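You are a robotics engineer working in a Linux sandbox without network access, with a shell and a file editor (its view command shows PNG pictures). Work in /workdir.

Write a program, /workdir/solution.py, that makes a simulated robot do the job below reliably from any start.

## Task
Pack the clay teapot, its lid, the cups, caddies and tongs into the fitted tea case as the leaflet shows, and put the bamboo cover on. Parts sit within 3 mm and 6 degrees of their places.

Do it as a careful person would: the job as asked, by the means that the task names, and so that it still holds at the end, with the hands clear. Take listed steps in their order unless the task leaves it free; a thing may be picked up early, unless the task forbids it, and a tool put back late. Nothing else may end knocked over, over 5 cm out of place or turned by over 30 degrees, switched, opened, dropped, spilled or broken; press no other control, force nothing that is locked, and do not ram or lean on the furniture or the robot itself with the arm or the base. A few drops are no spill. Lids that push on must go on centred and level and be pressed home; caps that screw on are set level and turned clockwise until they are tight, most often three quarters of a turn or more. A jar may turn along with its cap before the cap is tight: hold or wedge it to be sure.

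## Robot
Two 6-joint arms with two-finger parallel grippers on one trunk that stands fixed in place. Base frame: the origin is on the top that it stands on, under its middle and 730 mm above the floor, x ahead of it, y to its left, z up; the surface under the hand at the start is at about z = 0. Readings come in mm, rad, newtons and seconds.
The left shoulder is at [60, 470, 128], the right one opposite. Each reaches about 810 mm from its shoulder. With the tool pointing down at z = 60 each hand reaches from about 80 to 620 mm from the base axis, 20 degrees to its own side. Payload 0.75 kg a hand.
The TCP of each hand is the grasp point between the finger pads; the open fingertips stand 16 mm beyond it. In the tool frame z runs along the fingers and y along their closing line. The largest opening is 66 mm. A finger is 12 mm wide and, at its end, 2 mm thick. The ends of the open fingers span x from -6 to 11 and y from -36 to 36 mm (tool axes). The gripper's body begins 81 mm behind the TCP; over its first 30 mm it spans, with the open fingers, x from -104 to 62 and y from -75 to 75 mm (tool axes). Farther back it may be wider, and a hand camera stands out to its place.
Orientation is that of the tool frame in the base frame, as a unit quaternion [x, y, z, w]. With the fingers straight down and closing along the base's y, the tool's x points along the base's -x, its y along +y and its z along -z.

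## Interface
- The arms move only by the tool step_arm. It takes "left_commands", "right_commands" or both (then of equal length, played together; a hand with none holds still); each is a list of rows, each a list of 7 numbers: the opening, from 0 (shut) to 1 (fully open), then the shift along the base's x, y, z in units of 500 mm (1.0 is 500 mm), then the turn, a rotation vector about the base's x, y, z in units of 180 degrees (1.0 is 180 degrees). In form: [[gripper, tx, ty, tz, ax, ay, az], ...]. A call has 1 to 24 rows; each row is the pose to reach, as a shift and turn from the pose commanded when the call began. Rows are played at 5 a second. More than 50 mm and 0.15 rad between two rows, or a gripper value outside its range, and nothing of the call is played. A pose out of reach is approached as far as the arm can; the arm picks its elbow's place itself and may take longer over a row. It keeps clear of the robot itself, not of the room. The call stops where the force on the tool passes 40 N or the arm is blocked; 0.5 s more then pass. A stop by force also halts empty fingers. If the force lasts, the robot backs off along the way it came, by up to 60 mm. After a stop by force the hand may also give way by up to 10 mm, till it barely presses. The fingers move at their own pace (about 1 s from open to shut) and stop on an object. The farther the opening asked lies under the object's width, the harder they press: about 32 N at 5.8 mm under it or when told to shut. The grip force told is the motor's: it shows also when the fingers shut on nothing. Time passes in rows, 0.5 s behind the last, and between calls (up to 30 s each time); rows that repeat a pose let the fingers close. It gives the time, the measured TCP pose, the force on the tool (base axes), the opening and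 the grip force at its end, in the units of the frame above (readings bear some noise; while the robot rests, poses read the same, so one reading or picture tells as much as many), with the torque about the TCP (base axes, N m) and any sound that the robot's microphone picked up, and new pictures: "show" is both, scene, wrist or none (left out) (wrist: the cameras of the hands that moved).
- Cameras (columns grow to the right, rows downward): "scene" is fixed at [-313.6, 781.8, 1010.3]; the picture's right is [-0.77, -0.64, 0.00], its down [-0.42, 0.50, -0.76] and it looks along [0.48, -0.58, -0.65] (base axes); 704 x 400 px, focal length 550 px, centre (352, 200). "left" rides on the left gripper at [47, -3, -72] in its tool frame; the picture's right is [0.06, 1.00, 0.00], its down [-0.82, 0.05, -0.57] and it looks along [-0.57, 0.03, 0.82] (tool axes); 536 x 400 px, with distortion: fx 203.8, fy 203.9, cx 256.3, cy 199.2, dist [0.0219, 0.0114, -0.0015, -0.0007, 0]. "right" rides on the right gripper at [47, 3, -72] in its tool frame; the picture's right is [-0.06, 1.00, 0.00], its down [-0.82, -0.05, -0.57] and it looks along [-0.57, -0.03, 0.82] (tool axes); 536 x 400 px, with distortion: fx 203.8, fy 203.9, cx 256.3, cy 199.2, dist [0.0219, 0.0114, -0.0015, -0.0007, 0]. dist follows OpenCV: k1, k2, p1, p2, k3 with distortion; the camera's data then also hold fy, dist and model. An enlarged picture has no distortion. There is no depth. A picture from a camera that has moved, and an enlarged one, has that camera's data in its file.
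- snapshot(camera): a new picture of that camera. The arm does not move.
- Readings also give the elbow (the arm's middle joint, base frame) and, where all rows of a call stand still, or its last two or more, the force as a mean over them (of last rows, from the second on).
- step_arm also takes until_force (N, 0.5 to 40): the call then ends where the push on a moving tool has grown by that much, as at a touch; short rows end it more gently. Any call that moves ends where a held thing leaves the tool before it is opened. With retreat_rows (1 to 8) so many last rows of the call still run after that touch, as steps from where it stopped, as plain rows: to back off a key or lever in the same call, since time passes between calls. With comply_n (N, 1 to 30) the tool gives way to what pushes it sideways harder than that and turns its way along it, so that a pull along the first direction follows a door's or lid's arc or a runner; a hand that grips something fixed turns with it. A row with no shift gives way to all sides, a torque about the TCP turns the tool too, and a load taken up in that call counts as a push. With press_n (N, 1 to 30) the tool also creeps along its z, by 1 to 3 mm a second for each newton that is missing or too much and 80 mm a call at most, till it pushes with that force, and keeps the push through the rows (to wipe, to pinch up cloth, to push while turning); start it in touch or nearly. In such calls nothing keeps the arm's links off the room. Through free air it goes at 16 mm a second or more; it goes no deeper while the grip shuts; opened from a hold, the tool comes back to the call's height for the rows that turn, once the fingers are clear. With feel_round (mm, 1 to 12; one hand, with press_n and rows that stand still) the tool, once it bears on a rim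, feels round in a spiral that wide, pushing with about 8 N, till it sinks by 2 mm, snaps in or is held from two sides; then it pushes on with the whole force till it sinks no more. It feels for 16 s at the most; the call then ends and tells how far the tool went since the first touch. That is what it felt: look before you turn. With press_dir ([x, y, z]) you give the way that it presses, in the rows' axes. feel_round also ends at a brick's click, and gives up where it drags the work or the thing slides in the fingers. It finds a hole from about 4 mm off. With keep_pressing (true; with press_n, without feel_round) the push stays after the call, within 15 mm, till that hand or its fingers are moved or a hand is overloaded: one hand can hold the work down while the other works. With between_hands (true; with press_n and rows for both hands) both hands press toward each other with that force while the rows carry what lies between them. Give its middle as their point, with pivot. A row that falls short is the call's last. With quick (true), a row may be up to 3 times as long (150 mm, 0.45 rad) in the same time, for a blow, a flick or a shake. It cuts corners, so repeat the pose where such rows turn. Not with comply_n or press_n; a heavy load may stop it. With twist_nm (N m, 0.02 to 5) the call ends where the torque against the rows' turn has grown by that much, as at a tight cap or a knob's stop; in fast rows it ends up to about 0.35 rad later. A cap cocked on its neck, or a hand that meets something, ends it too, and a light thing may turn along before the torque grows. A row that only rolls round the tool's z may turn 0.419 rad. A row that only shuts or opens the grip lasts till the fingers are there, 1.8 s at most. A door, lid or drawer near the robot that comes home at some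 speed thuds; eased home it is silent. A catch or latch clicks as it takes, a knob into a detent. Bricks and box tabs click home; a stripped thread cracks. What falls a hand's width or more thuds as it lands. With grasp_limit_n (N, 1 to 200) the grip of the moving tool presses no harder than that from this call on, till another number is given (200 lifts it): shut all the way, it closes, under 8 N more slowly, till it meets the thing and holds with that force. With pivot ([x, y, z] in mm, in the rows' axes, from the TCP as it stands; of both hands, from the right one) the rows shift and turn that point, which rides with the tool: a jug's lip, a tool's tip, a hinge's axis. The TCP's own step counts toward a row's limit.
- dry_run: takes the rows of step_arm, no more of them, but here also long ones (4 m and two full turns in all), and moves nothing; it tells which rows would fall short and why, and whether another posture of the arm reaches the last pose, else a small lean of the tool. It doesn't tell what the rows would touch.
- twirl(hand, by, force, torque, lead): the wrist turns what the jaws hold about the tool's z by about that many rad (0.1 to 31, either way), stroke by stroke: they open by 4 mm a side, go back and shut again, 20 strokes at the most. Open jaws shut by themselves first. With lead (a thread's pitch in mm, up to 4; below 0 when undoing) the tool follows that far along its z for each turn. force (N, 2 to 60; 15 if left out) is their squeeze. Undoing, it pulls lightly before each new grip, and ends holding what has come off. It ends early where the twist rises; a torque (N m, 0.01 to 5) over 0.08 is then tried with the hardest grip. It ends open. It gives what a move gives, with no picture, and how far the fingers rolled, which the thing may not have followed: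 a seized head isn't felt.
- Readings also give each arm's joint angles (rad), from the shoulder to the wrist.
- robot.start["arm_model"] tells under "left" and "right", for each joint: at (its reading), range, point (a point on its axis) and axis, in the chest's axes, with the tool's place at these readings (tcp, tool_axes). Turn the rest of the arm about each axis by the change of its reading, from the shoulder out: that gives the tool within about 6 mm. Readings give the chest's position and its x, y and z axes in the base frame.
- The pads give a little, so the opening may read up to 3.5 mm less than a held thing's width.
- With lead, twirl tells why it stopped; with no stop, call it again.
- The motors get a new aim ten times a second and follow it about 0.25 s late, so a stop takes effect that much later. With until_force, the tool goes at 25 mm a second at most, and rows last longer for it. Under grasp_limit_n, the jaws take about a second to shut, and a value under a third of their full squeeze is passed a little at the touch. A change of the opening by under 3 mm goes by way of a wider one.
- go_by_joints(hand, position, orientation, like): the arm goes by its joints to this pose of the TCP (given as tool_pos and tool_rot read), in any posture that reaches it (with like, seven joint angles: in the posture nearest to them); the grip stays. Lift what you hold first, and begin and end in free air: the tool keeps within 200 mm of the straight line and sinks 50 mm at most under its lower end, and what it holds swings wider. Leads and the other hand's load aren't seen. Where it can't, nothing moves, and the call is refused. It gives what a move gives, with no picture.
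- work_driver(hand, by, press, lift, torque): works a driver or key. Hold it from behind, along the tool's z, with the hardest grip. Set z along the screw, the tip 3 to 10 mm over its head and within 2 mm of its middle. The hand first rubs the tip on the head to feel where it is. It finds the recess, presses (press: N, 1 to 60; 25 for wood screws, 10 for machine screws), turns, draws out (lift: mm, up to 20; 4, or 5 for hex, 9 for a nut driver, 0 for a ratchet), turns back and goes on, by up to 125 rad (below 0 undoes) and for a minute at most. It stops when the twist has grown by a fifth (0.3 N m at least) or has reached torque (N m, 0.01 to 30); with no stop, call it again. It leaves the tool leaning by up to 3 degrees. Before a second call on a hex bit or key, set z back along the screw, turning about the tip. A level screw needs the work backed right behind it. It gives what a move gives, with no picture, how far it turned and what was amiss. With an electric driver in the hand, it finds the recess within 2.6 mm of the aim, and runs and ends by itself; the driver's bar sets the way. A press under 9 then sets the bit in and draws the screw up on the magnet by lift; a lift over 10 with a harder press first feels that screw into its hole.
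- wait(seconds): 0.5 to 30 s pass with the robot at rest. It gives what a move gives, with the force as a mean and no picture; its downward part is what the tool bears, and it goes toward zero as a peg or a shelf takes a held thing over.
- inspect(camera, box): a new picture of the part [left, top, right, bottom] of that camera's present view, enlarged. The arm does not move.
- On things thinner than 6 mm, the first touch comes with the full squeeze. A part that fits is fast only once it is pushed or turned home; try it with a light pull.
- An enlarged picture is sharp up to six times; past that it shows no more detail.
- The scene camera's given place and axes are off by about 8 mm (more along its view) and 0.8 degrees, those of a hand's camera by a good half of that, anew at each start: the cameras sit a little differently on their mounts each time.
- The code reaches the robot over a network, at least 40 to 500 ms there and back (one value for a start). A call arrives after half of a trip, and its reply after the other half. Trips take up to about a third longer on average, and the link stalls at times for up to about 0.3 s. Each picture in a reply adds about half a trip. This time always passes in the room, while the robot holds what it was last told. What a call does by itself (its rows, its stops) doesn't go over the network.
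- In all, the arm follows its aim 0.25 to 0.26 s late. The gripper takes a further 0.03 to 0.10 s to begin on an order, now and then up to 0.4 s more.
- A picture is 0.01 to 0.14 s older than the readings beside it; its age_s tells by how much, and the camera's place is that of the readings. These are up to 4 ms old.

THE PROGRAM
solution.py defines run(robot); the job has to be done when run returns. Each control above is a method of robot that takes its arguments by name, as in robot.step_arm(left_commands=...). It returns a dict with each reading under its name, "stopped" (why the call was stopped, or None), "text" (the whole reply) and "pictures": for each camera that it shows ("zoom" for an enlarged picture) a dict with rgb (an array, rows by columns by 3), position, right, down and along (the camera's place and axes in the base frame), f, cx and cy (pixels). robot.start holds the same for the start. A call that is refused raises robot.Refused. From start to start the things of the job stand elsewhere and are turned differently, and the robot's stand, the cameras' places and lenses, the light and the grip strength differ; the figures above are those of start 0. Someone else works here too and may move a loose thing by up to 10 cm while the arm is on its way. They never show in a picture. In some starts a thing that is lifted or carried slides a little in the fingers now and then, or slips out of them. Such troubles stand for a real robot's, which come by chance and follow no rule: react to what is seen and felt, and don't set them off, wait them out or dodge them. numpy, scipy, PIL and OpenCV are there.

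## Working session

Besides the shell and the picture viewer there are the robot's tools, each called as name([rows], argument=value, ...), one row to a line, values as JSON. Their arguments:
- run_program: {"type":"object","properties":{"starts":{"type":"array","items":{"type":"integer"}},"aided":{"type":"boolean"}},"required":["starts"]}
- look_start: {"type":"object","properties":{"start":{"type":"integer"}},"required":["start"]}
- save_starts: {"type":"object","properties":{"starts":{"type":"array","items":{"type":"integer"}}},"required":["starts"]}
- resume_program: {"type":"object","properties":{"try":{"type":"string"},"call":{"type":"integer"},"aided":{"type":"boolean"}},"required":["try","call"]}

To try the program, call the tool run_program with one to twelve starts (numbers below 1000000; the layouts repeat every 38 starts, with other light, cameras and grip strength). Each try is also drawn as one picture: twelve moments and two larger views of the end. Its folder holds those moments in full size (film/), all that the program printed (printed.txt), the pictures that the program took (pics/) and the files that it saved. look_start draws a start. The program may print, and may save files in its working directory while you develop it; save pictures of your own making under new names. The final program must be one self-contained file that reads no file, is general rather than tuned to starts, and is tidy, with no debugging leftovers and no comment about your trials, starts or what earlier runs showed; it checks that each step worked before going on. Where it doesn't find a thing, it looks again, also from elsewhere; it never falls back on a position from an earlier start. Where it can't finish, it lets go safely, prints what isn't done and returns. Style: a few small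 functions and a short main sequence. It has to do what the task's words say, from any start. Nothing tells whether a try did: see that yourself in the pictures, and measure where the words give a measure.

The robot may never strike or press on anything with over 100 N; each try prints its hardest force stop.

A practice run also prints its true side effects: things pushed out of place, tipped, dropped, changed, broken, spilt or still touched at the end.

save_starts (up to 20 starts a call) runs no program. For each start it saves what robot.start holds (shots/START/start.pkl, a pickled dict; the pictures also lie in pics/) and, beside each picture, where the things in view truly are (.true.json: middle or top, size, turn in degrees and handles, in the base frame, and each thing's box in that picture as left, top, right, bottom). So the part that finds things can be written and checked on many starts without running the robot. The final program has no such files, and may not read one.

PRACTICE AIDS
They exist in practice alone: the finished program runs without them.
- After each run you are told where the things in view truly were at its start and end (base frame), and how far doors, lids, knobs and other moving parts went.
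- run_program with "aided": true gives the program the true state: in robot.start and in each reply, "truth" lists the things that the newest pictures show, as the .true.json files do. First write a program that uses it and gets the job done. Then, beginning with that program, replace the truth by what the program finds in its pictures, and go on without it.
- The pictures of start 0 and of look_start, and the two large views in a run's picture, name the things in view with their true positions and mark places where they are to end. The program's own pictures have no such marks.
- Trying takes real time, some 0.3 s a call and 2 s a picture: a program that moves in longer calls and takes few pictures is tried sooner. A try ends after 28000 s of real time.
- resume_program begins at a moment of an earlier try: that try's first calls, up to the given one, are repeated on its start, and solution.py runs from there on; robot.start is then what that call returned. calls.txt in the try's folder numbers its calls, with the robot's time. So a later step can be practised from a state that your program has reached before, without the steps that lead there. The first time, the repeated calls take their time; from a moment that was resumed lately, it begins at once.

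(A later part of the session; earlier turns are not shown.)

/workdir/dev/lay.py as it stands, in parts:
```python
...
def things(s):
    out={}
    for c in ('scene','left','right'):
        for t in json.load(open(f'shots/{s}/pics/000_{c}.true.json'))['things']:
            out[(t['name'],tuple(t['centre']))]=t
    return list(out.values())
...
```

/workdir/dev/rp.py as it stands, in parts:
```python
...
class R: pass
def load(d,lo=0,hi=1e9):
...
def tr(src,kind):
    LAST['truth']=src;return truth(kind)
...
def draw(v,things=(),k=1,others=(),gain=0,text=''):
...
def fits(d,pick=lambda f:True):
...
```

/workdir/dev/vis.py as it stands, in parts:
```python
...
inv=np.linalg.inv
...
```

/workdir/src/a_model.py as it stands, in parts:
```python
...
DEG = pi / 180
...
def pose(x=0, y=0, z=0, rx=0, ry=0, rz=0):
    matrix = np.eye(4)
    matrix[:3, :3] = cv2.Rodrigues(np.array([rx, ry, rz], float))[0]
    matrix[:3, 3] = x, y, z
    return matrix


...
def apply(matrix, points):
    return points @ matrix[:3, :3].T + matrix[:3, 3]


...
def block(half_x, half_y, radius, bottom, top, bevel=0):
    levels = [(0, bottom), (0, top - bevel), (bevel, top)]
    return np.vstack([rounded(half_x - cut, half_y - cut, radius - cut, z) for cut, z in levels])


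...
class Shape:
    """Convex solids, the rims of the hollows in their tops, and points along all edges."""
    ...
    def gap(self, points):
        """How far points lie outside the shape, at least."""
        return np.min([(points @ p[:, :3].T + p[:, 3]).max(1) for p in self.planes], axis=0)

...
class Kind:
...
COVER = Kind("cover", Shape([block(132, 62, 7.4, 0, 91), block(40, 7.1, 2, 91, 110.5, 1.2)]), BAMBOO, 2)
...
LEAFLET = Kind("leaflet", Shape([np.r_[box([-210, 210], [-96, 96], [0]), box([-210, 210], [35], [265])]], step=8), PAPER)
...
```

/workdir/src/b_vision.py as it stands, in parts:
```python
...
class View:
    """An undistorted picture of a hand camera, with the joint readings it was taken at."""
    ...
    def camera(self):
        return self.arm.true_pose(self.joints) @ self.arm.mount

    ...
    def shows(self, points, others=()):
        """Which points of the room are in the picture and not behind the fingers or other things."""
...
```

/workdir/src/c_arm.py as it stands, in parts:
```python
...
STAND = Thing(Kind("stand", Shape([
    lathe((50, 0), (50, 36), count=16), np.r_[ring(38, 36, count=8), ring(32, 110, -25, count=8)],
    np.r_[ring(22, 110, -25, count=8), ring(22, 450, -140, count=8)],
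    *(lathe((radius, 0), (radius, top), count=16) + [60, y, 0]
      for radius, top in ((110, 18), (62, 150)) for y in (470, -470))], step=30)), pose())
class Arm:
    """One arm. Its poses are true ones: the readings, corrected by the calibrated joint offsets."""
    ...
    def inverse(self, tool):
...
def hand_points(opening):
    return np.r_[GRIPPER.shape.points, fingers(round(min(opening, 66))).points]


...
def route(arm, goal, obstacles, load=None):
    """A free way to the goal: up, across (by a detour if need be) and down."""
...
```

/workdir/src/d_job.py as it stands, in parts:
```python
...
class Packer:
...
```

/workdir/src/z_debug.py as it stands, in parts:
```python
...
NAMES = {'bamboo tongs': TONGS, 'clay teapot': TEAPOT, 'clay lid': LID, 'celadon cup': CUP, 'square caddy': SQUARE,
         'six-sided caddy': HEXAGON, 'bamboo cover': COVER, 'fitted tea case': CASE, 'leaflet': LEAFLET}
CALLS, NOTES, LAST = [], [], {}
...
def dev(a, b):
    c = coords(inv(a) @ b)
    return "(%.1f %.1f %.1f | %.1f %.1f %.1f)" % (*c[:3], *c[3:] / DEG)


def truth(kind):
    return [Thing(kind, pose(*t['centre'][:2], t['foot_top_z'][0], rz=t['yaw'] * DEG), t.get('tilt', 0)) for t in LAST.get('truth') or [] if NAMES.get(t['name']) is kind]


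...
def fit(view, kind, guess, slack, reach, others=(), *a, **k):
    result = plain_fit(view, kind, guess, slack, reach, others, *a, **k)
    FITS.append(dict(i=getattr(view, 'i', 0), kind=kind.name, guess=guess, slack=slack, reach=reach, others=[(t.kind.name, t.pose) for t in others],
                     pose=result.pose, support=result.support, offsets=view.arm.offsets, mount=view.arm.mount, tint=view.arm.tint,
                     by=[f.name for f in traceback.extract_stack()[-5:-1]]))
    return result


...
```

View /workdir/dev/a.png

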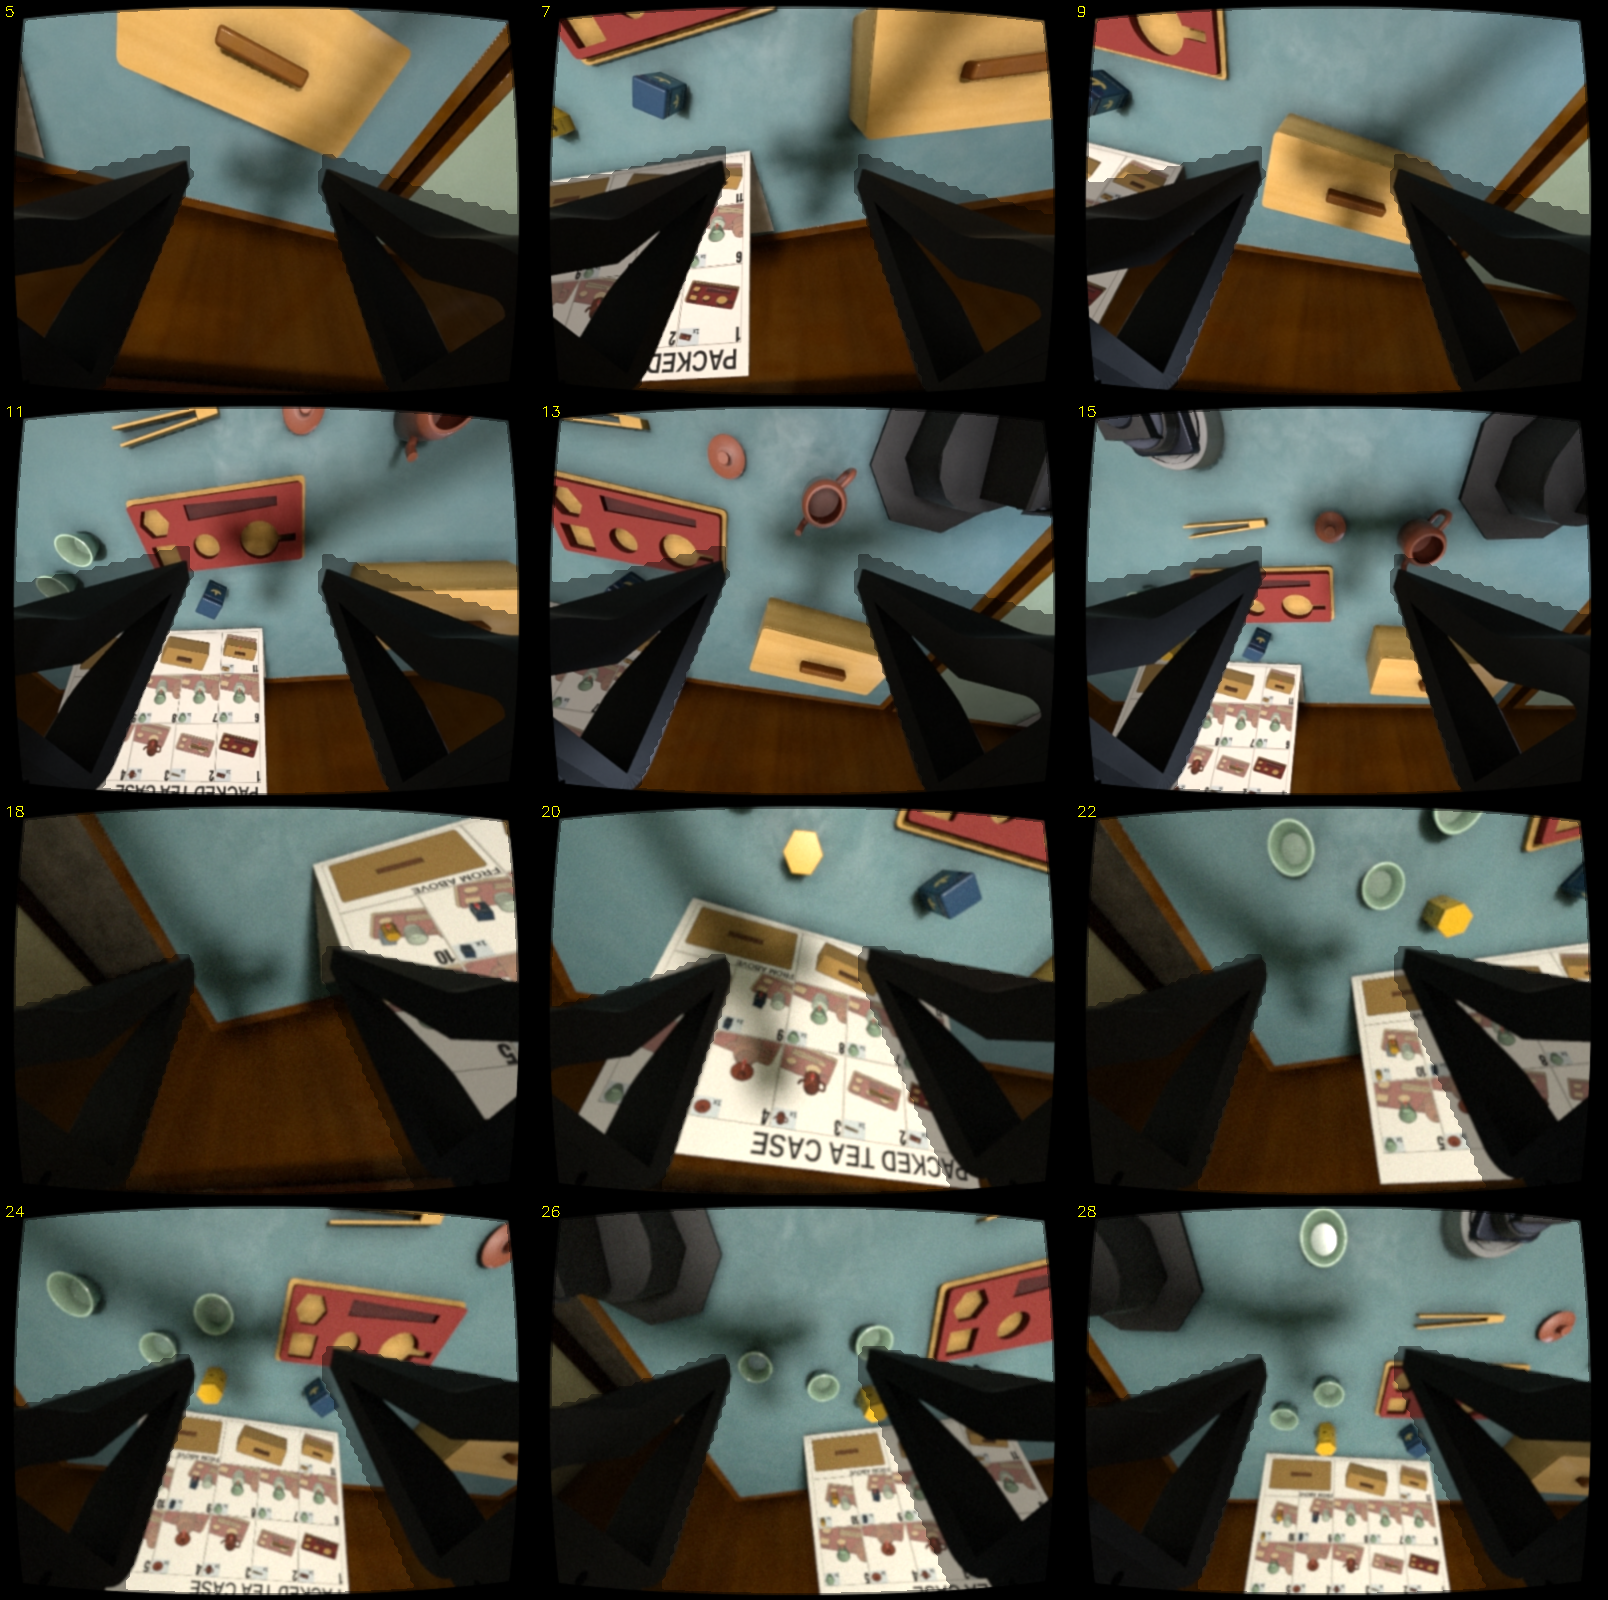

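```bash
cd /workdir && for s in 1 9 22; do sed -n '/PLAN cover/,$p' runs/009_start$s/notes.txt | cut -c1-130 | grep -v "^[0-9]*  at" | awk 'NR<9 || /down|rests|CHECK/'; done; python3 - <<'E'
import sys;sys.path.insert(0,'dev')
from rp import *
ims=[]
for s in (22,9):
    L=list(fits('runs/009_start%d'%s,lambda f:f['kind']=='cover'))
    for f,v in [L[0],L[3],L[-1]]:
        ims.append(draw(v,[f['T']],1))
im=np.vstack([np.hstack(ims[i:i+3]) for i in range(0,6,3)])
cv2.imwrite('dev/a.png',im)
E
```

```text
356 PLAN cover left lean -20.00 [-0.36  0.31  1.59 -0.31  1.04  1.  ] [-1.07  0.44  1.34 -0.15  1.04  0.43]
359 see cover 0.71 (-0.2 -1.3 4.0 | -0.3 0.2 0.5)
361 see cover 0.73 (-0.8 -1.1 0.3 | -0.4 0.0 -0.1)
365  shut 15.80 (1.7 -0.5 1.6 | 0.0 0.1 -0.2)
370  held 0.69 (-1.0 -1.6 -2.5 | -0.2 0.2 -0.1)
370   case 0.66 (-0.0 0.0 0.0 | -0.0 0.0 -0.0) miss (-1.7 -2.9 94.5 | 0.1 -0.0 -0.0) TRUE(-2.2 -1.8 92.0 yaw -0 tilt 1)
372  held 0.60 (-0.3 1.0 0.4 | 0.4 0.1 -0.2)
372   case 0.66 (-0.0 0.0 0.0 | -0.0 0.0 -0.0) miss (-0.1 0.7 38.4 | 0.4 -0.5 0.1) TRUE(-0.9 1.1 35.0 yaw 1 tilt 1)
385   down 12 (1.8 -1.8 12.8 | -0.1 -0.4 -0.2) [-0.6, 2.0, 0.4]
386   down 8 (1.3 -1.8 7.8 | -0.2 -0.1 0.0) [3.6, -1.9, 2.5]
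387   down 4 (1.2 -1.7 6.0 | -0.4 -0.2 -0.0) [2.4, -1.8, 2.1]
388   down 0 (-0.3 -2.4 2.5 | -0.5 0.3 -0.0) [5.8, -6.6, 10.5]
389   down -4 (-0.8 -2.5 2.5 | -0.6 0.5 0.0) [4.3, -4.5, 14.0]
390   rests 0.53 (-1.8 3.4 6.0 | 0.6 0.0 -0.2) TRUE(-0.9 1.1 0.0 yaw -0 tilt 0)
395  CHECK cover 0.54 (-1.7 3.5 6.5 | 0.6 -0.0 -0.1) TRUE(-0.9 1.1 0.0 yaw -0 tilt 0)
359 PLAN cover left lean -20.00 [-0.07  0.59  1.13 -0.31  1.24  1.07] [-0.87  0.33  1.52 -0.29  1.06  0.92]
362 see cover 0.68 (0.9 -2.1 0.0 | 0.2 -0.2 0.1)
364 see cover 0.68 (0.0 0.0 0.2 | -0.1 0.1 -0.3)
368  shut 15.60 (1.4 0.9 1.1 | -0.3 0.1 -0.4)
373  held 0.80 (2.0 3.8 -2.2 | 0.4 -0.4 0.1)
373   case 0.74 (-0.0 0.0 0.0 | 0.0 0.0 0.0) miss (0.2 4.5 95.7 | 0.3 -0.3 0.2) TRUE(-2.2 1.8 98.0 yaw -0 tilt 0)
375  held 0.73 (0.8 -0.2 -0.2 | -0.2 0.0 0.0)
375   case 0.74 (-0.0 0.0 0.0 | 0.0 0.0 0.0) miss (-1.2 -1.6 40.1 | -0.2 0.4 0.0) TRUE(-3.7 -3.4 41.0 yaw -0 tilt 1)
388   down 12 (0.9 1.9 12.9 | 0.2 -0.2 0.1) [0.6, -0.8, 2.1]
389   down 8 (1.0 1.6 9.6 | 0.3 -0.3 0.2) [1.8, -1.0, 2.5]
390   down 4 (2.1 2.2 7.1 | 0.3 -0.4 0.0) [0.8, -1.4, 2.8]
391   down 0 (2.1 1.5 1.5 | 0.4 -0.3 -0.1) [1.5, -1.4, 2.8]
392   down -4 (2.4 1.8 -1.8 | 0.4 -0.3 -0.1) [2.7, -2.3, 4.5]
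393   down -8 (4.2 2.7 -3.2 | 0.5 -1.1 -0.0) [3.6, -4.0, 9.4]
394   rests 0.61 (3.7 1.6 -3.1 | -0.0 -0.3 -0.3) TRUE(-0.9 -1.1 0.0 yaw -0 tilt 0)
399  CHECK cover 0.69 (4.1 1.5 -2.9 | -0.1 -0.4 -0.3) TRUE(-0.9 -1.1 0.0 yaw -0 tilt 0)
358 PLAN cover left lean -10.00 [-0.12  0.11  1.84 -0.19  1.2   1.63] [-1.09  0.31  1.52 -0.09  1.16  0.52]
361 see cover 0.68 (3.2 4.0 0.7 | 0.3 -0.2 0.2)
363 see cover 0.65 (-0.6 0.0 -0.1 | 0.1 0.0 -0.1)
367  shut 15.50 (1.2 -0.4 1.9 | -0.1 0.2 -0.4)
372  held 0.55 (-2.3 2.7 -2.6 | 0.4 -0.7 -1.1)
372   case 0.69 (0.0 0.0 0.0 | 0.0 -0.0 -0.0) miss (-2.9 2.7 98.4 | 0.6 -0.8 -1.1) TRUE(0.0 -1.0 100.0 yaw 0 tilt 0)
374  held 0.58 (6.7 -1.0 0.6 | -0.5 0.3 0.6)
374   case 0.69 (0.0 0.0 0.0 | 0.0 -0.0 -0.0) miss (5.3 -1.2 41.8 | -0.7 0.6 0.8) TRUE(4.0 -3.0 42.0 yaw 1 tilt 1)
381   down 12 (1.4 0.3 12.4 | 0.2 -0.1 0.0) [1.1, -1.1, 1.8]
382   down 8 (2.2 1.2 9.0 | 0.4 -0.4 -0.2) [1.2, -2.9, 3.3]
383   down 4 (2.1 1.4 6.1 | 0.2 -0.4 -0.2) [0.9, -2.8, 3.4]
384   down 0 (2.1 1.2 1.0 | 0.4 -0.4 -0.2) [2.2, -1.7, 1.9]
385   down -4 (2.3 1.8 -0.6 | 0.3 -0.4 -0.1) [2.7, -4.5, 5.3]
386   down -8 (4.1 2.5 -2.5 | 0.5 -0.9 -0.1) [3.1, -6.6, 11.3]
387   rests 0.59 (6.3 -3.3 -0.9 | -1.0 -0.8 -0.7) TRUE(-1.0 -1.0 0.0 yaw 0 tilt 0)
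392  CHECK cover 0.61 (5.3 -1.6 -1.5 | -0.7 -0.5 -0.5) TRUE(-1.0 -1.0 0.0 yaw 0 tilt 0)
```

View /workdir/dev/a.png

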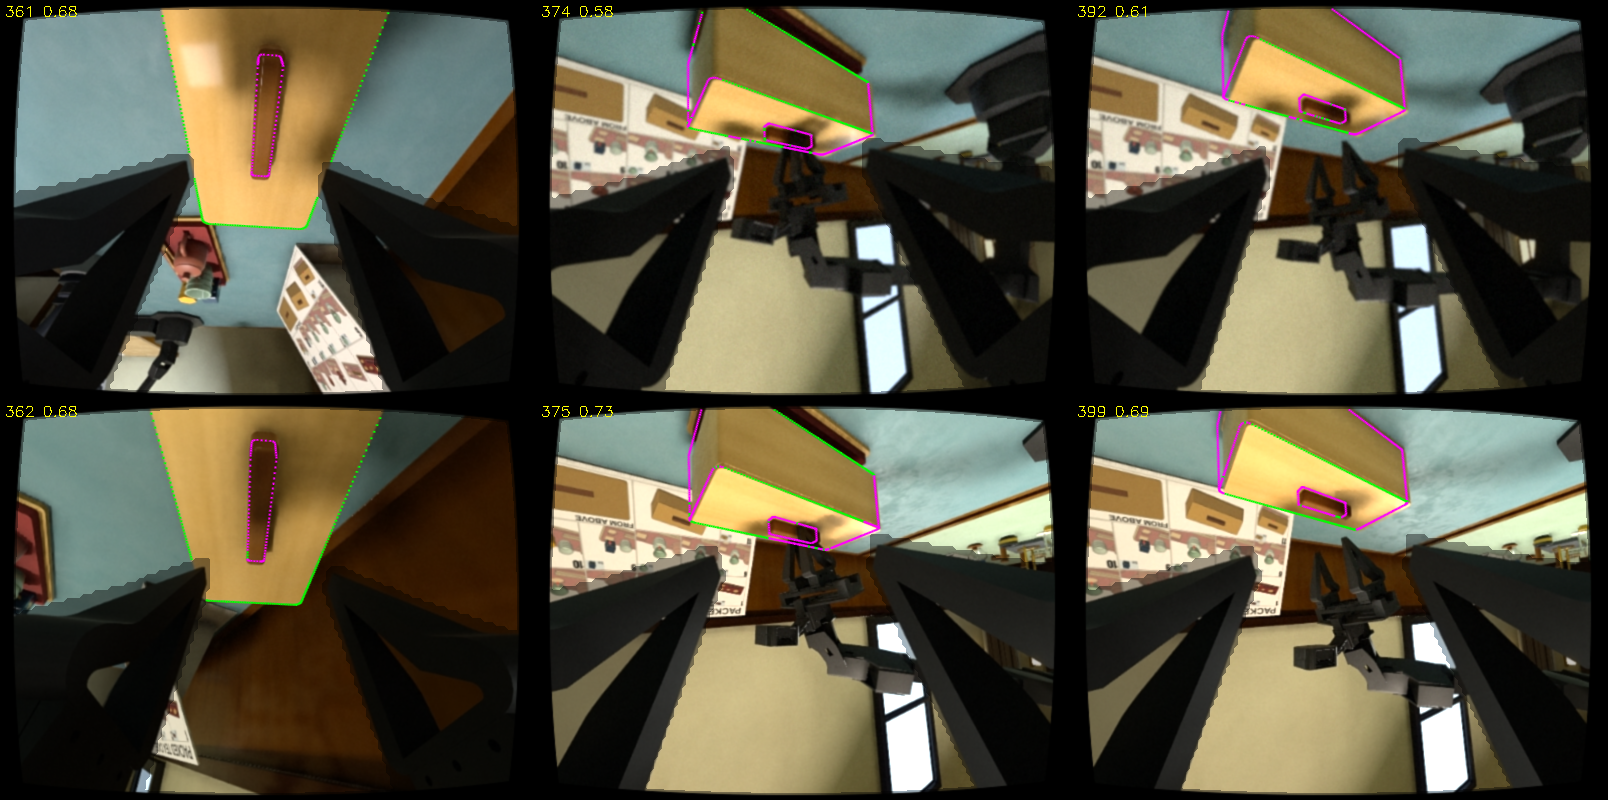

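```bash
cd /workdir && cat > dev/t10.py <<'E'
import sys;sys.path.insert(0,'dev')
from rp import *
D=[]
for s in (22,9,1):
    L=list(fits('runs/009_start%d'%s,lambda f:f['kind']=='cover'))
    for f,v in L[:5]:
        t=tr(v.truth,COVER)[0]
        D.append((v,f))
def mk(hx=132,hy=62,h=91,r=7.4,bev=0,a=43,b=7.8,top=111,hb=1.2):
    return Kind("cover", Shape([block(hx, hy, r, 0, h,bev), block(a, b, 2, h, top, hb)]), ((0.18,-0.4),(0.7,-1.1),.3), 2)
for kw in [dict(h=h) for h in (91,93,95,96,97,98,99)]:
    k=mk(**kw);R=[fit(v,k,fit(v,k,f['pose'],(8,8,8,.1,.1,.1),10).pose,(8,8,8,.1,.1,.1),4) for v,f in D]
    print(kw,np.array([r.support for r in R]),np.mean([r.support for r in R]).round(3))
E
python3 dev/t10.py
```

```text
{'h': 91} [0.89 0.9  0.86 0.81 0.84 0.9  0.86 0.9  0.85 0.83 0.89 0.86 0.82 0.8  0.8 ] 0.853
{'h': 93} [0.87 0.89 0.78 0.78 0.81 0.9  0.84 0.81 0.78 0.78 0.94 0.89 0.74 0.79 0.79] 0.826
{'h': 95} [0.87 0.9  0.73 0.69 0.69 0.92 0.87 0.75 0.69 0.7  0.93 0.89 0.65 0.71 0.75] 0.782
{'h': 96} [0.87 0.89 0.68 0.65 0.66 0.91 0.89 0.67 0.68 0.69 0.93 0.88 0.66 0.66 0.68] 0.76
{'h': 97} [0.87 0.88 0.68 0.63 0.65 0.9  0.89 0.69 0.66 0.66 0.92 0.86 0.61 0.63 0.65] 0.746
{'h': 98} [0.89 0.88 0.62 0.63 0.65 0.89 0.89 0.7  0.62 0.65 0.93 0.83 0.55 0.5  0.6 ] 0.722
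{'h': 99} [0.9  0.87 0.64 0.65 0.64 0.88 0.85 0.71 0.61 0.61 0.91 0.82 0.45 0.49 0.59] 0.708
```

```bash
cd /workdir && cat >> dev/t10.py <<'E'
print()
for kw in [dict(h=89),dict(h=90),dict(h=92),dict(a=41),dict(a=42),dict(a=45),dict(b=7),dict(b=8.5),dict(top=110),dict(top=112),dict(r=5),dict(r=9)]:
    k=mk(**kw);R=[fit(v,k,fit(v,k,f['pose'],(8,8,8,.1,.1,.1),10).pose,(8,8,8,.1,.1,.1),4) for v,f in D]
    print(kw,np.array([r.support for r in R]),np.mean([r.support for r in R]).round(3))
k=mk();R=[fit(v,k,fit(v,k,f['pose'],(8,8,8,.1,.1,.1),10).pose,(8,8,8,.1,.1,.1),4) for v,f in D]
for (v,f),r in zip(D,R):print(dev(tr(v.truth,COVER)[0].pose,r.pose),dev(tr(v.truth,COVER)[0].pose,f['pose']))
ims=[draw(D[i][0],[R[i]],2)[:480,200:1000] for i in (1,3,6,8)]
cv2.imwrite('dev/a.png',np.vstack([np.hstack(ims[i:i+2]) for i in (0,2)]))
E
sed -i 's/for h in (91,93,95,96,97,98,99)/for h in (91,)/' dev/t10.py; python3 dev/t10.py
```

```text
{'h': 91} [0.89 0.9  0.86 0.81 0.84 0.9  0.86 0.9  0.85 0.83 0.89 0.86 0.82 0.8  0.8 ] 0.853

{'h': 89} [0.85 0.84 0.75 0.73 0.78 0.85 0.84 0.81 0.8  0.78 0.8  0.78 0.72 0.71 0.76] 0.786
{'h': 90} [0.87 0.87 0.84 0.79 0.83 0.88 0.88 0.88 0.82 0.81 0.85 0.82 0.81 0.77 0.77] 0.833
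{'h': 92} [0.88 0.89 0.85 0.8  0.83 0.9  0.85 0.87 0.84 0.83 0.92 0.88 0.82 0.81 0.81] 0.853
{'a': 41} [0.85 0.88 0.85 0.8  0.83 0.9  0.81 0.87 0.83 0.81 0.89 0.86 0.81 0.8  0.79] 0.839
{'a': 42} [0.87 0.87 0.85 0.81 0.84 0.87 0.85 0.89 0.84 0.82 0.9  0.84 0.83 0.81 0.8 ] 0.845
{'a': 45} [0.83 0.86 0.83 0.77 0.81 0.84 0.84 0.87 0.81 0.81 0.86 0.81 0.79 0.76 0.76] 0.817
{'b': 7} [0.91 0.88 0.86 0.81 0.84 0.88 0.9  0.93 0.86 0.84 0.82 0.84 0.83 0.81 0.8 ] 0.853
{'b': 8.5} [0.82 0.8  0.85 0.81 0.83 0.77 0.7  0.89 0.84 0.82 0.76 0.74 0.81 0.79 0.78] 0.8
{'top': 110} [0.88 0.89 0.85 0.81 0.84 0.9  0.85 0.89 0.85 0.83 0.92 0.88 0.81 0.81 0.81] 0.854
{'top': 112} [0.87 0.87 0.85 0.79 0.82 0.88 0.88 0.88 0.83 0.81 0.85 0.81 0.81 0.78 0.78] 0.834
{'r': 5} [0.89 0.9  0.85 0.8  0.82 0.9  0.86 0.89 0.85 0.82 0.89 0.86 0.81 0.77 0.79] 0.847
{'r': 9} [0.89 0.9  0.86 0.8  0.84 0.9  0.86 0.89 0.84 0.83 0.89 0.84 0.81 0.8  0.8 ] 0.849
(3.1 4.0 0.7 | 0.2 -0.2 0.2) (3.2 4.0 0.7 | 0.3 -0.2 0.2)
(2.8 3.9 0.5 | 0.3 -0.1 0.1) (2.6 4.0 0.5 | 0.4 -0.1 0.1)
(2.5 0.9 0.8 | 0.8 -0.1 -0.5) (1.0 3.1 -1.8 | 0.8 -0.9 -1.5)
(0.9 -0.6 2.1 | -0.4 1.0 -0.1) (5.2 1.3 -0.3 | -0.5 0.5 -0.7)
(1.7 -0.5 2.2 | -0.2 1.1 -0.6) (7.3 1.3 -0.2 | -0.3 0.8 -0.9)
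(0.8 -2.1 -0.0 | 0.1 -0.3 0.1) (0.9 -2.1 0.0 | 0.2 -0.2 0.1)
(0.3 -1.9 0.2 | 0.2 -0.2 -0.2) (0.9 -2.0 0.2 | 0.1 -0.1 -0.2)
(0.8 -1.0 -1.4 | 0.3 -0.1 0.4) (3.7 0.3 -2.7 | 0.4 -0.5 0.3)
(0.5 -1.5 0.5 | -0.2 0.6 0.1) (4.0 -0.6 -1.4 | -0.1 0.2 0.1)
(0.7 -2.2 0.9 | -0.4 0.5 0.1) (4.5 -0.9 -1.1 | -0.5 0.1 -0.1)
(-0.3 -1.2 4.0 | -0.2 0.2 0.4) (-0.2 -1.3 4.0 | -0.3 0.2 0.5)
(-1.1 -2.0 4.2 | -0.2 0.2 0.4) (-1.0 -2.5 4.2 | -0.7 0.2 0.4)
(0.1 -4.3 0.6 | -0.1 0.2 0.8) (-2.3 -5.7 2.1 | -0.0 0.2 0.5)
(-0.4 -4.0 0.8 | 0.2 -0.2 -0.1) (-2.3 -5.2 2.9 | 0.3 -0.2 -0.3)
(-1.0 -4.3 1.3 | -0.0 -0.2 0.8) (-2.7 -5.4 3.5 | 0.0 -0.3 0.6)
```

View /workdir/dev/a.png

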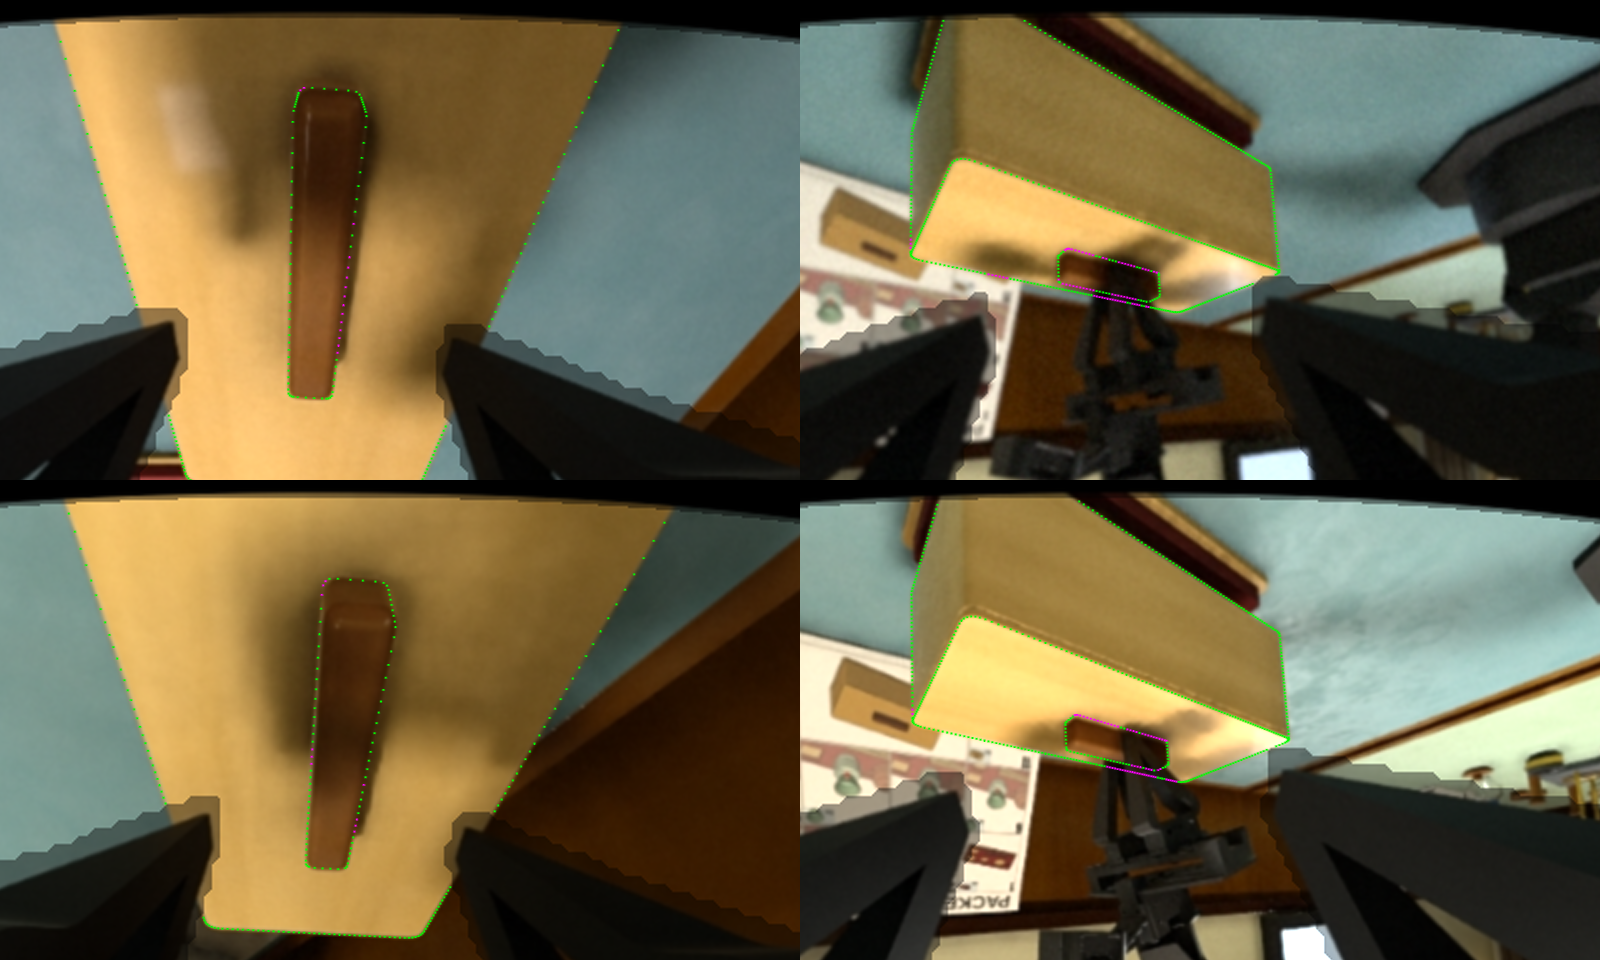

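```bash
cd /workdir && cat > dev/t11.py <<'E'
import sys;sys.path.insert(0,'dev')
from rp import *
rows=[]
for s in range(38):
    r=R();r.start=pickle.load(open(f'shots/{s}/start.pkl','rb'))
    for side in('left','right'):
        a=Arm(r,side);v=View(a,r.start['pictures'][side])
        c=v.chroma[v.clear>.9];b=v.tones[v.clear>.9][:,0]
        m=(c[:,0]<-0.08)&(b>35);f=(c[:,0]>.7)&(c[:,1]>-.4)&(b>30)
        rows.append([s,*np.median(c[m],0),np.median(b[m]),*(np.median(c[f],0) if f.sum()>300 else [np.nan]*2)])
rows=np.array(rows);print(np.nanmean(rows,0),np.nanstd(rows,0)*10,np.nanmin(rows,0),np.nanmax(rows,0))
E
python3 dev/t11.py
```

```text
[18.5  -0.22 -0.02 96.14  0.8  -0.1 ] [109.66   0.35   0.35 125.19   0.36   0.45] [ 0.   -0.31 -0.08 57.66  0.72 -0.19] [ 37.    -0.15   0.07 136.21   0.89   0.02]
```

```bash
cd /workdir && python3 - <<'E'
import sys;sys.path.insert(0,'dev')
from rp import *
ims=[]
for s in (22,9):
    L=list(fits('runs/009_start%d'%s,lambda f:f['kind']=='square caddy' and f['support']>.1))
    for f,v in [L[1],L[5],L[-1]]:
        ims.append(draw(v,[f['T']],2)[:440,280:820])
for s in (22,9):
    L=list(fits('runs/009_start%d'%s,lambda f:f['kind']=='cup' and 'put' in f['by']))
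    for f,v in [L[3],L[13],L[-3]]:
        ims.append(draw(v,[f['T']],2)[:440,280:820])
im=np.vstack([np.hstack(ims[i:i+3]) for i in range(0,12,3)])
cv2.imwrite('dev/a.png',im)
E
```

```text
(no output)
```

View /workdir/dev/a.png

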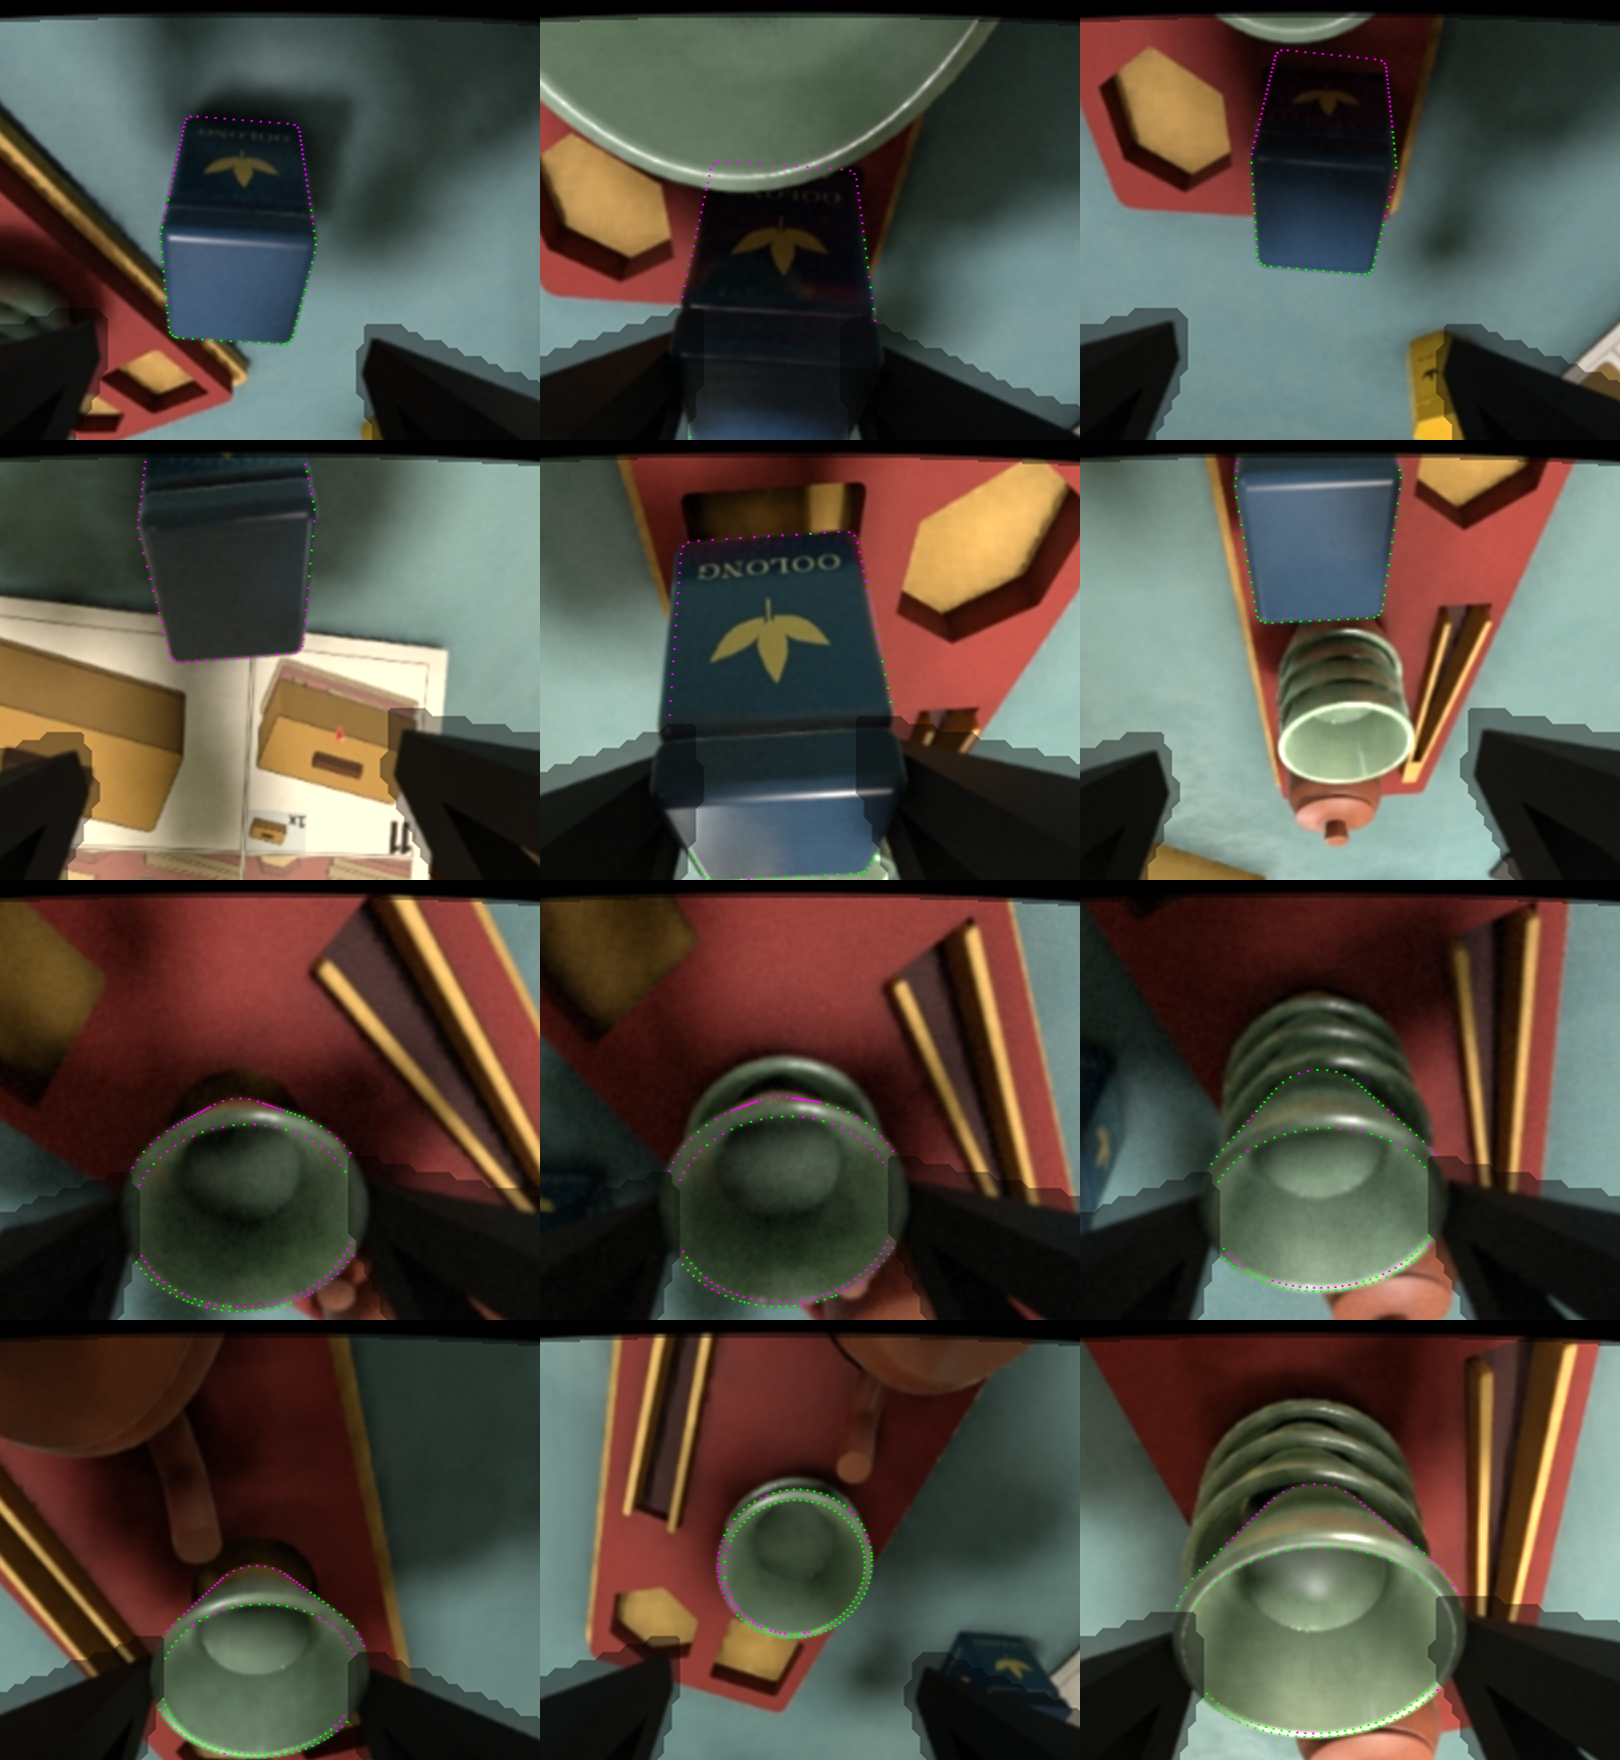

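```bash
cd /workdir && cat > dev/t12.py <<'E'
import sys;sys.path.insert(0,'dev')
from rp import *
import lay,copy
def clear2(points,things):
    return min(t.kind.shape.gap(apply(inv(t.pose),points)).min() for t in things)
W=[]
for s in range(38):
    r=R();r.start=pickle.load(open(f'shots/{s}/start.pkl','rb'));LAST['truth']=lay.things(s)
    p=Packer(r);T=[t for k in NAMES.values() for t in truth(k)]
    W.append((s,p,T,[View(a,r.start['pictures'][a.side]) for a in p.arms],[a.joints for a in p.arms]))
def ev(stops):
    bad=[];cl=[];q=[]
    for s,p,T,V0,J in W:
        V=[];c=1e9
        for a,v0,j in zip(p.arms,V0,J):
            a.joints=j
            for x,y,z,yaw in stops:
                g=pose(x,y*a.sign,z,rz=yaw*a.sign*DEG)@pose(ry=pi)
                path=route(a,g,[STAND]);c=min(c,*(clear2(apply(t,hand_points(66)),T+[STAND]) for t in path[1:]));a.joints=a.inverse(path[-1])
                v=copy.copy(v0);v.joints=a.joints;V.append(v)
        cl.append(c)
        for t in T:
            P=apply(t.pose,t.kind.shape.points[::5]);O=[o for o in T if o is not t]+[STAND]
            f=sorted((v.shows(P,O).mean()*(norm(v.camera[:3,3]-t.pose[:3,3])<(480 if t.kind.shape.size.max()<200 else 700)) for v in V),reverse=True)
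            if t.kind is LEAFLET:continue
            q.append(f[:3])
            if f[1]<.7:bad.append('%d %s(%d,%d) %.1f %.1f;'%(s,t.kind.name[:3],*t.pose[:2,3],*f[:2]))
    print(stops,'\n clear',np.sort(cl)[:6].round(),np.argsort(cl)[:6],np.mean(q,0),*bad)
for st in eval(sys.argv[1]):ev(st)
E
python3 dev/t12.py "[[(470,400,260,15),(420,180,260,-15),(310,330,260,10),(220,120,260,-10),(160,280,260,10),(90,190,260,-5)],[(430,380,280,0),(400,160,280,-15),(300,300,280,10),(250,80,280,-10),(160,280,280,10),(60,190,280,-5)]]"
```

```text
[(470, 400, 260, 15), (420, 180, 260, -15), (310, 330, 260, 10), (220, 120, 260, -10), (160, 280, 260, 10), (90, 190, 260, -5)] 
 clear [34. 37. 38. 38. 51. 53.] [32  6 22  7 35  1] [0.98 0.91 0.74] 0 cas(324,24) 0.7 0.6; 1 cup(67,-214) 1.0 0.2; 2 cas(319,55) 0.8 0.6; 3 cup(61,-281) 1.0 0.4; 3 cas(292,-47) 0.8 0.7; 4 squ(33,-204) 1.0 0.0; 6 cup(99,-190) 1.0 0.7; 6 cup(243,-452) 1.0 0.3; 6 cup(-9,-232) 0.4 0.0; 7 tea(185,368) 1.0 0.6; 7 cup(40,-112) 1.0 0.3; 8 cup(206,-432) 0.7 0.7; 8 squ(72,-284) 1.0 0.5; 8 cas(339,-59) 0.8 0.7; 9 cas(342,65) 0.8 0.7; 10 tea(97,207) 1.0 0.6; 10 cas(315,0) 0.7 0.7; 11 cas(322,41) 0.8 0.6; 12 cas(318,-16) 0.7 0.7; 13 tea(64,287) 1.0 0.6; 13 cas(315,50) 0.8 0.6; 14 cas(321,-14) 0.7 0.7; 15 cup(55,-190) 1.0 0.0; 15 cas(322,-51) 0.8 0.6; 16 cas(297,58) 0.8 0.7; 17 ton(486,-49) 1.0 0.5; 18 cas(328,-35) 0.7 0.6; 19 cas(314,33) 0.8 0.6; 20 cas(324,-20) 0.7 0.6; 21 cas(315,50) 0.8 0.6; 22 cup(39,-195) 1.0 0.0; 24 cas(297,38) 0.8 0.7; 25 cas(285,-29) 0.8 0.7; 26 tea(83,298) 1.0 0.6; 27 cup(316,-445) 1.0 0.6; 28 cup(182,-373) 1.0 0.7; 28 cup(11,-188) 0.7 0.0; 29 cas(320,-24) 0.7 0.7; 30 tea(40,181) 1.0 0.0; 30 six(172,-328) 1.0 0.7; 31 tea(218,375) 1.0 0.7; 32 tea(174,332) 1.0 0.6; 32 cup(52,-147) 1.0 0.1; 32 six(84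,-252) 1.0 0.6; 34 cas(309,-83) 0.9 0.7; 35 cup(67,-292) 1.0 0.6; 36 cas(300,-64) 0.8 0.7;
[(430, 380, 280, 0), (400, 160, 280, -15), (300, 300, 280, 10), (250, 80, 280, -10), (160, 280, 280, 10), (60, 190, 280, -5)] 
 clear [ 83.  91.  92.  93. 107. 108.] [32  6 22  7 35 28] [0.98 0.9  0.71] 0 tea(132,-3) 0.7 0.6; 1 tea(131,9) 0.5 0.5; 1 cup(67,-214) 1.0 0.3; 3 cup(61,-281) 1.0 0.5; 4 squ(33,-204) 1.0 0.0; 5 tea(213,361) 1.0 0.6; 5 cup(156,-56) 1.0 0.7; 6 cup(243,-452) 1.0 0.0; 6 cup(-9,-232) 0.9 0.0; 7 tea(185,368) 1.0 0.4; 8 squ(72,-284) 1.0 0.6; 10 tea(97,207) 1.0 0.6; 10 lid(535,253) 1.0 0.5; 13 ton(140,-9) 0.6 0.6; 13 tea(64,287) 1.0 0.6; 15 cup(55,-190) 1.0 0.0; 16 cup(184,-337) 1.0 0.3; 16 six(560,-285) 1.0 0.6; 17 cup(147,-42) 0.8 0.5; 18 six(199,-366) 1.0 0.6; 22 tea(155,317) 1.0 0.7; 22 cup(39,-195) 1.0 0.0; 25 cup(167,-344) 1.0 0.4; 26 tea(83,298) 1.0 0.7; 27 cup(316,-445) 1.0 0.6; 28 cup(182,-373) 1.0 0.4; 28 cup(11,-188) 1.0 0.0; 28 cas(143,-11) 0.7 0.7; 29 cup(149,63) 1.0 0.6; 30 tea(40,181) 1.0 0.0; 30 lid(262,418) 1.0 0.7; 30 six(172,-328) 1.0 0.2; 32 tea(174,332) 1.0 0.4; 32 cup(52,-147) 1.0 0.0; 33 squ(134,-29) 0.7 0.5; 34 tea(196,287) 1.0 0.7; 34 cup(296,-446) 1.0 0.5; 34 squ(159,4) 0.7 0.6; 35 cup(67,-292) 1.0 0.6; 37 cup(159,-354) 1.0 0.5;
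```

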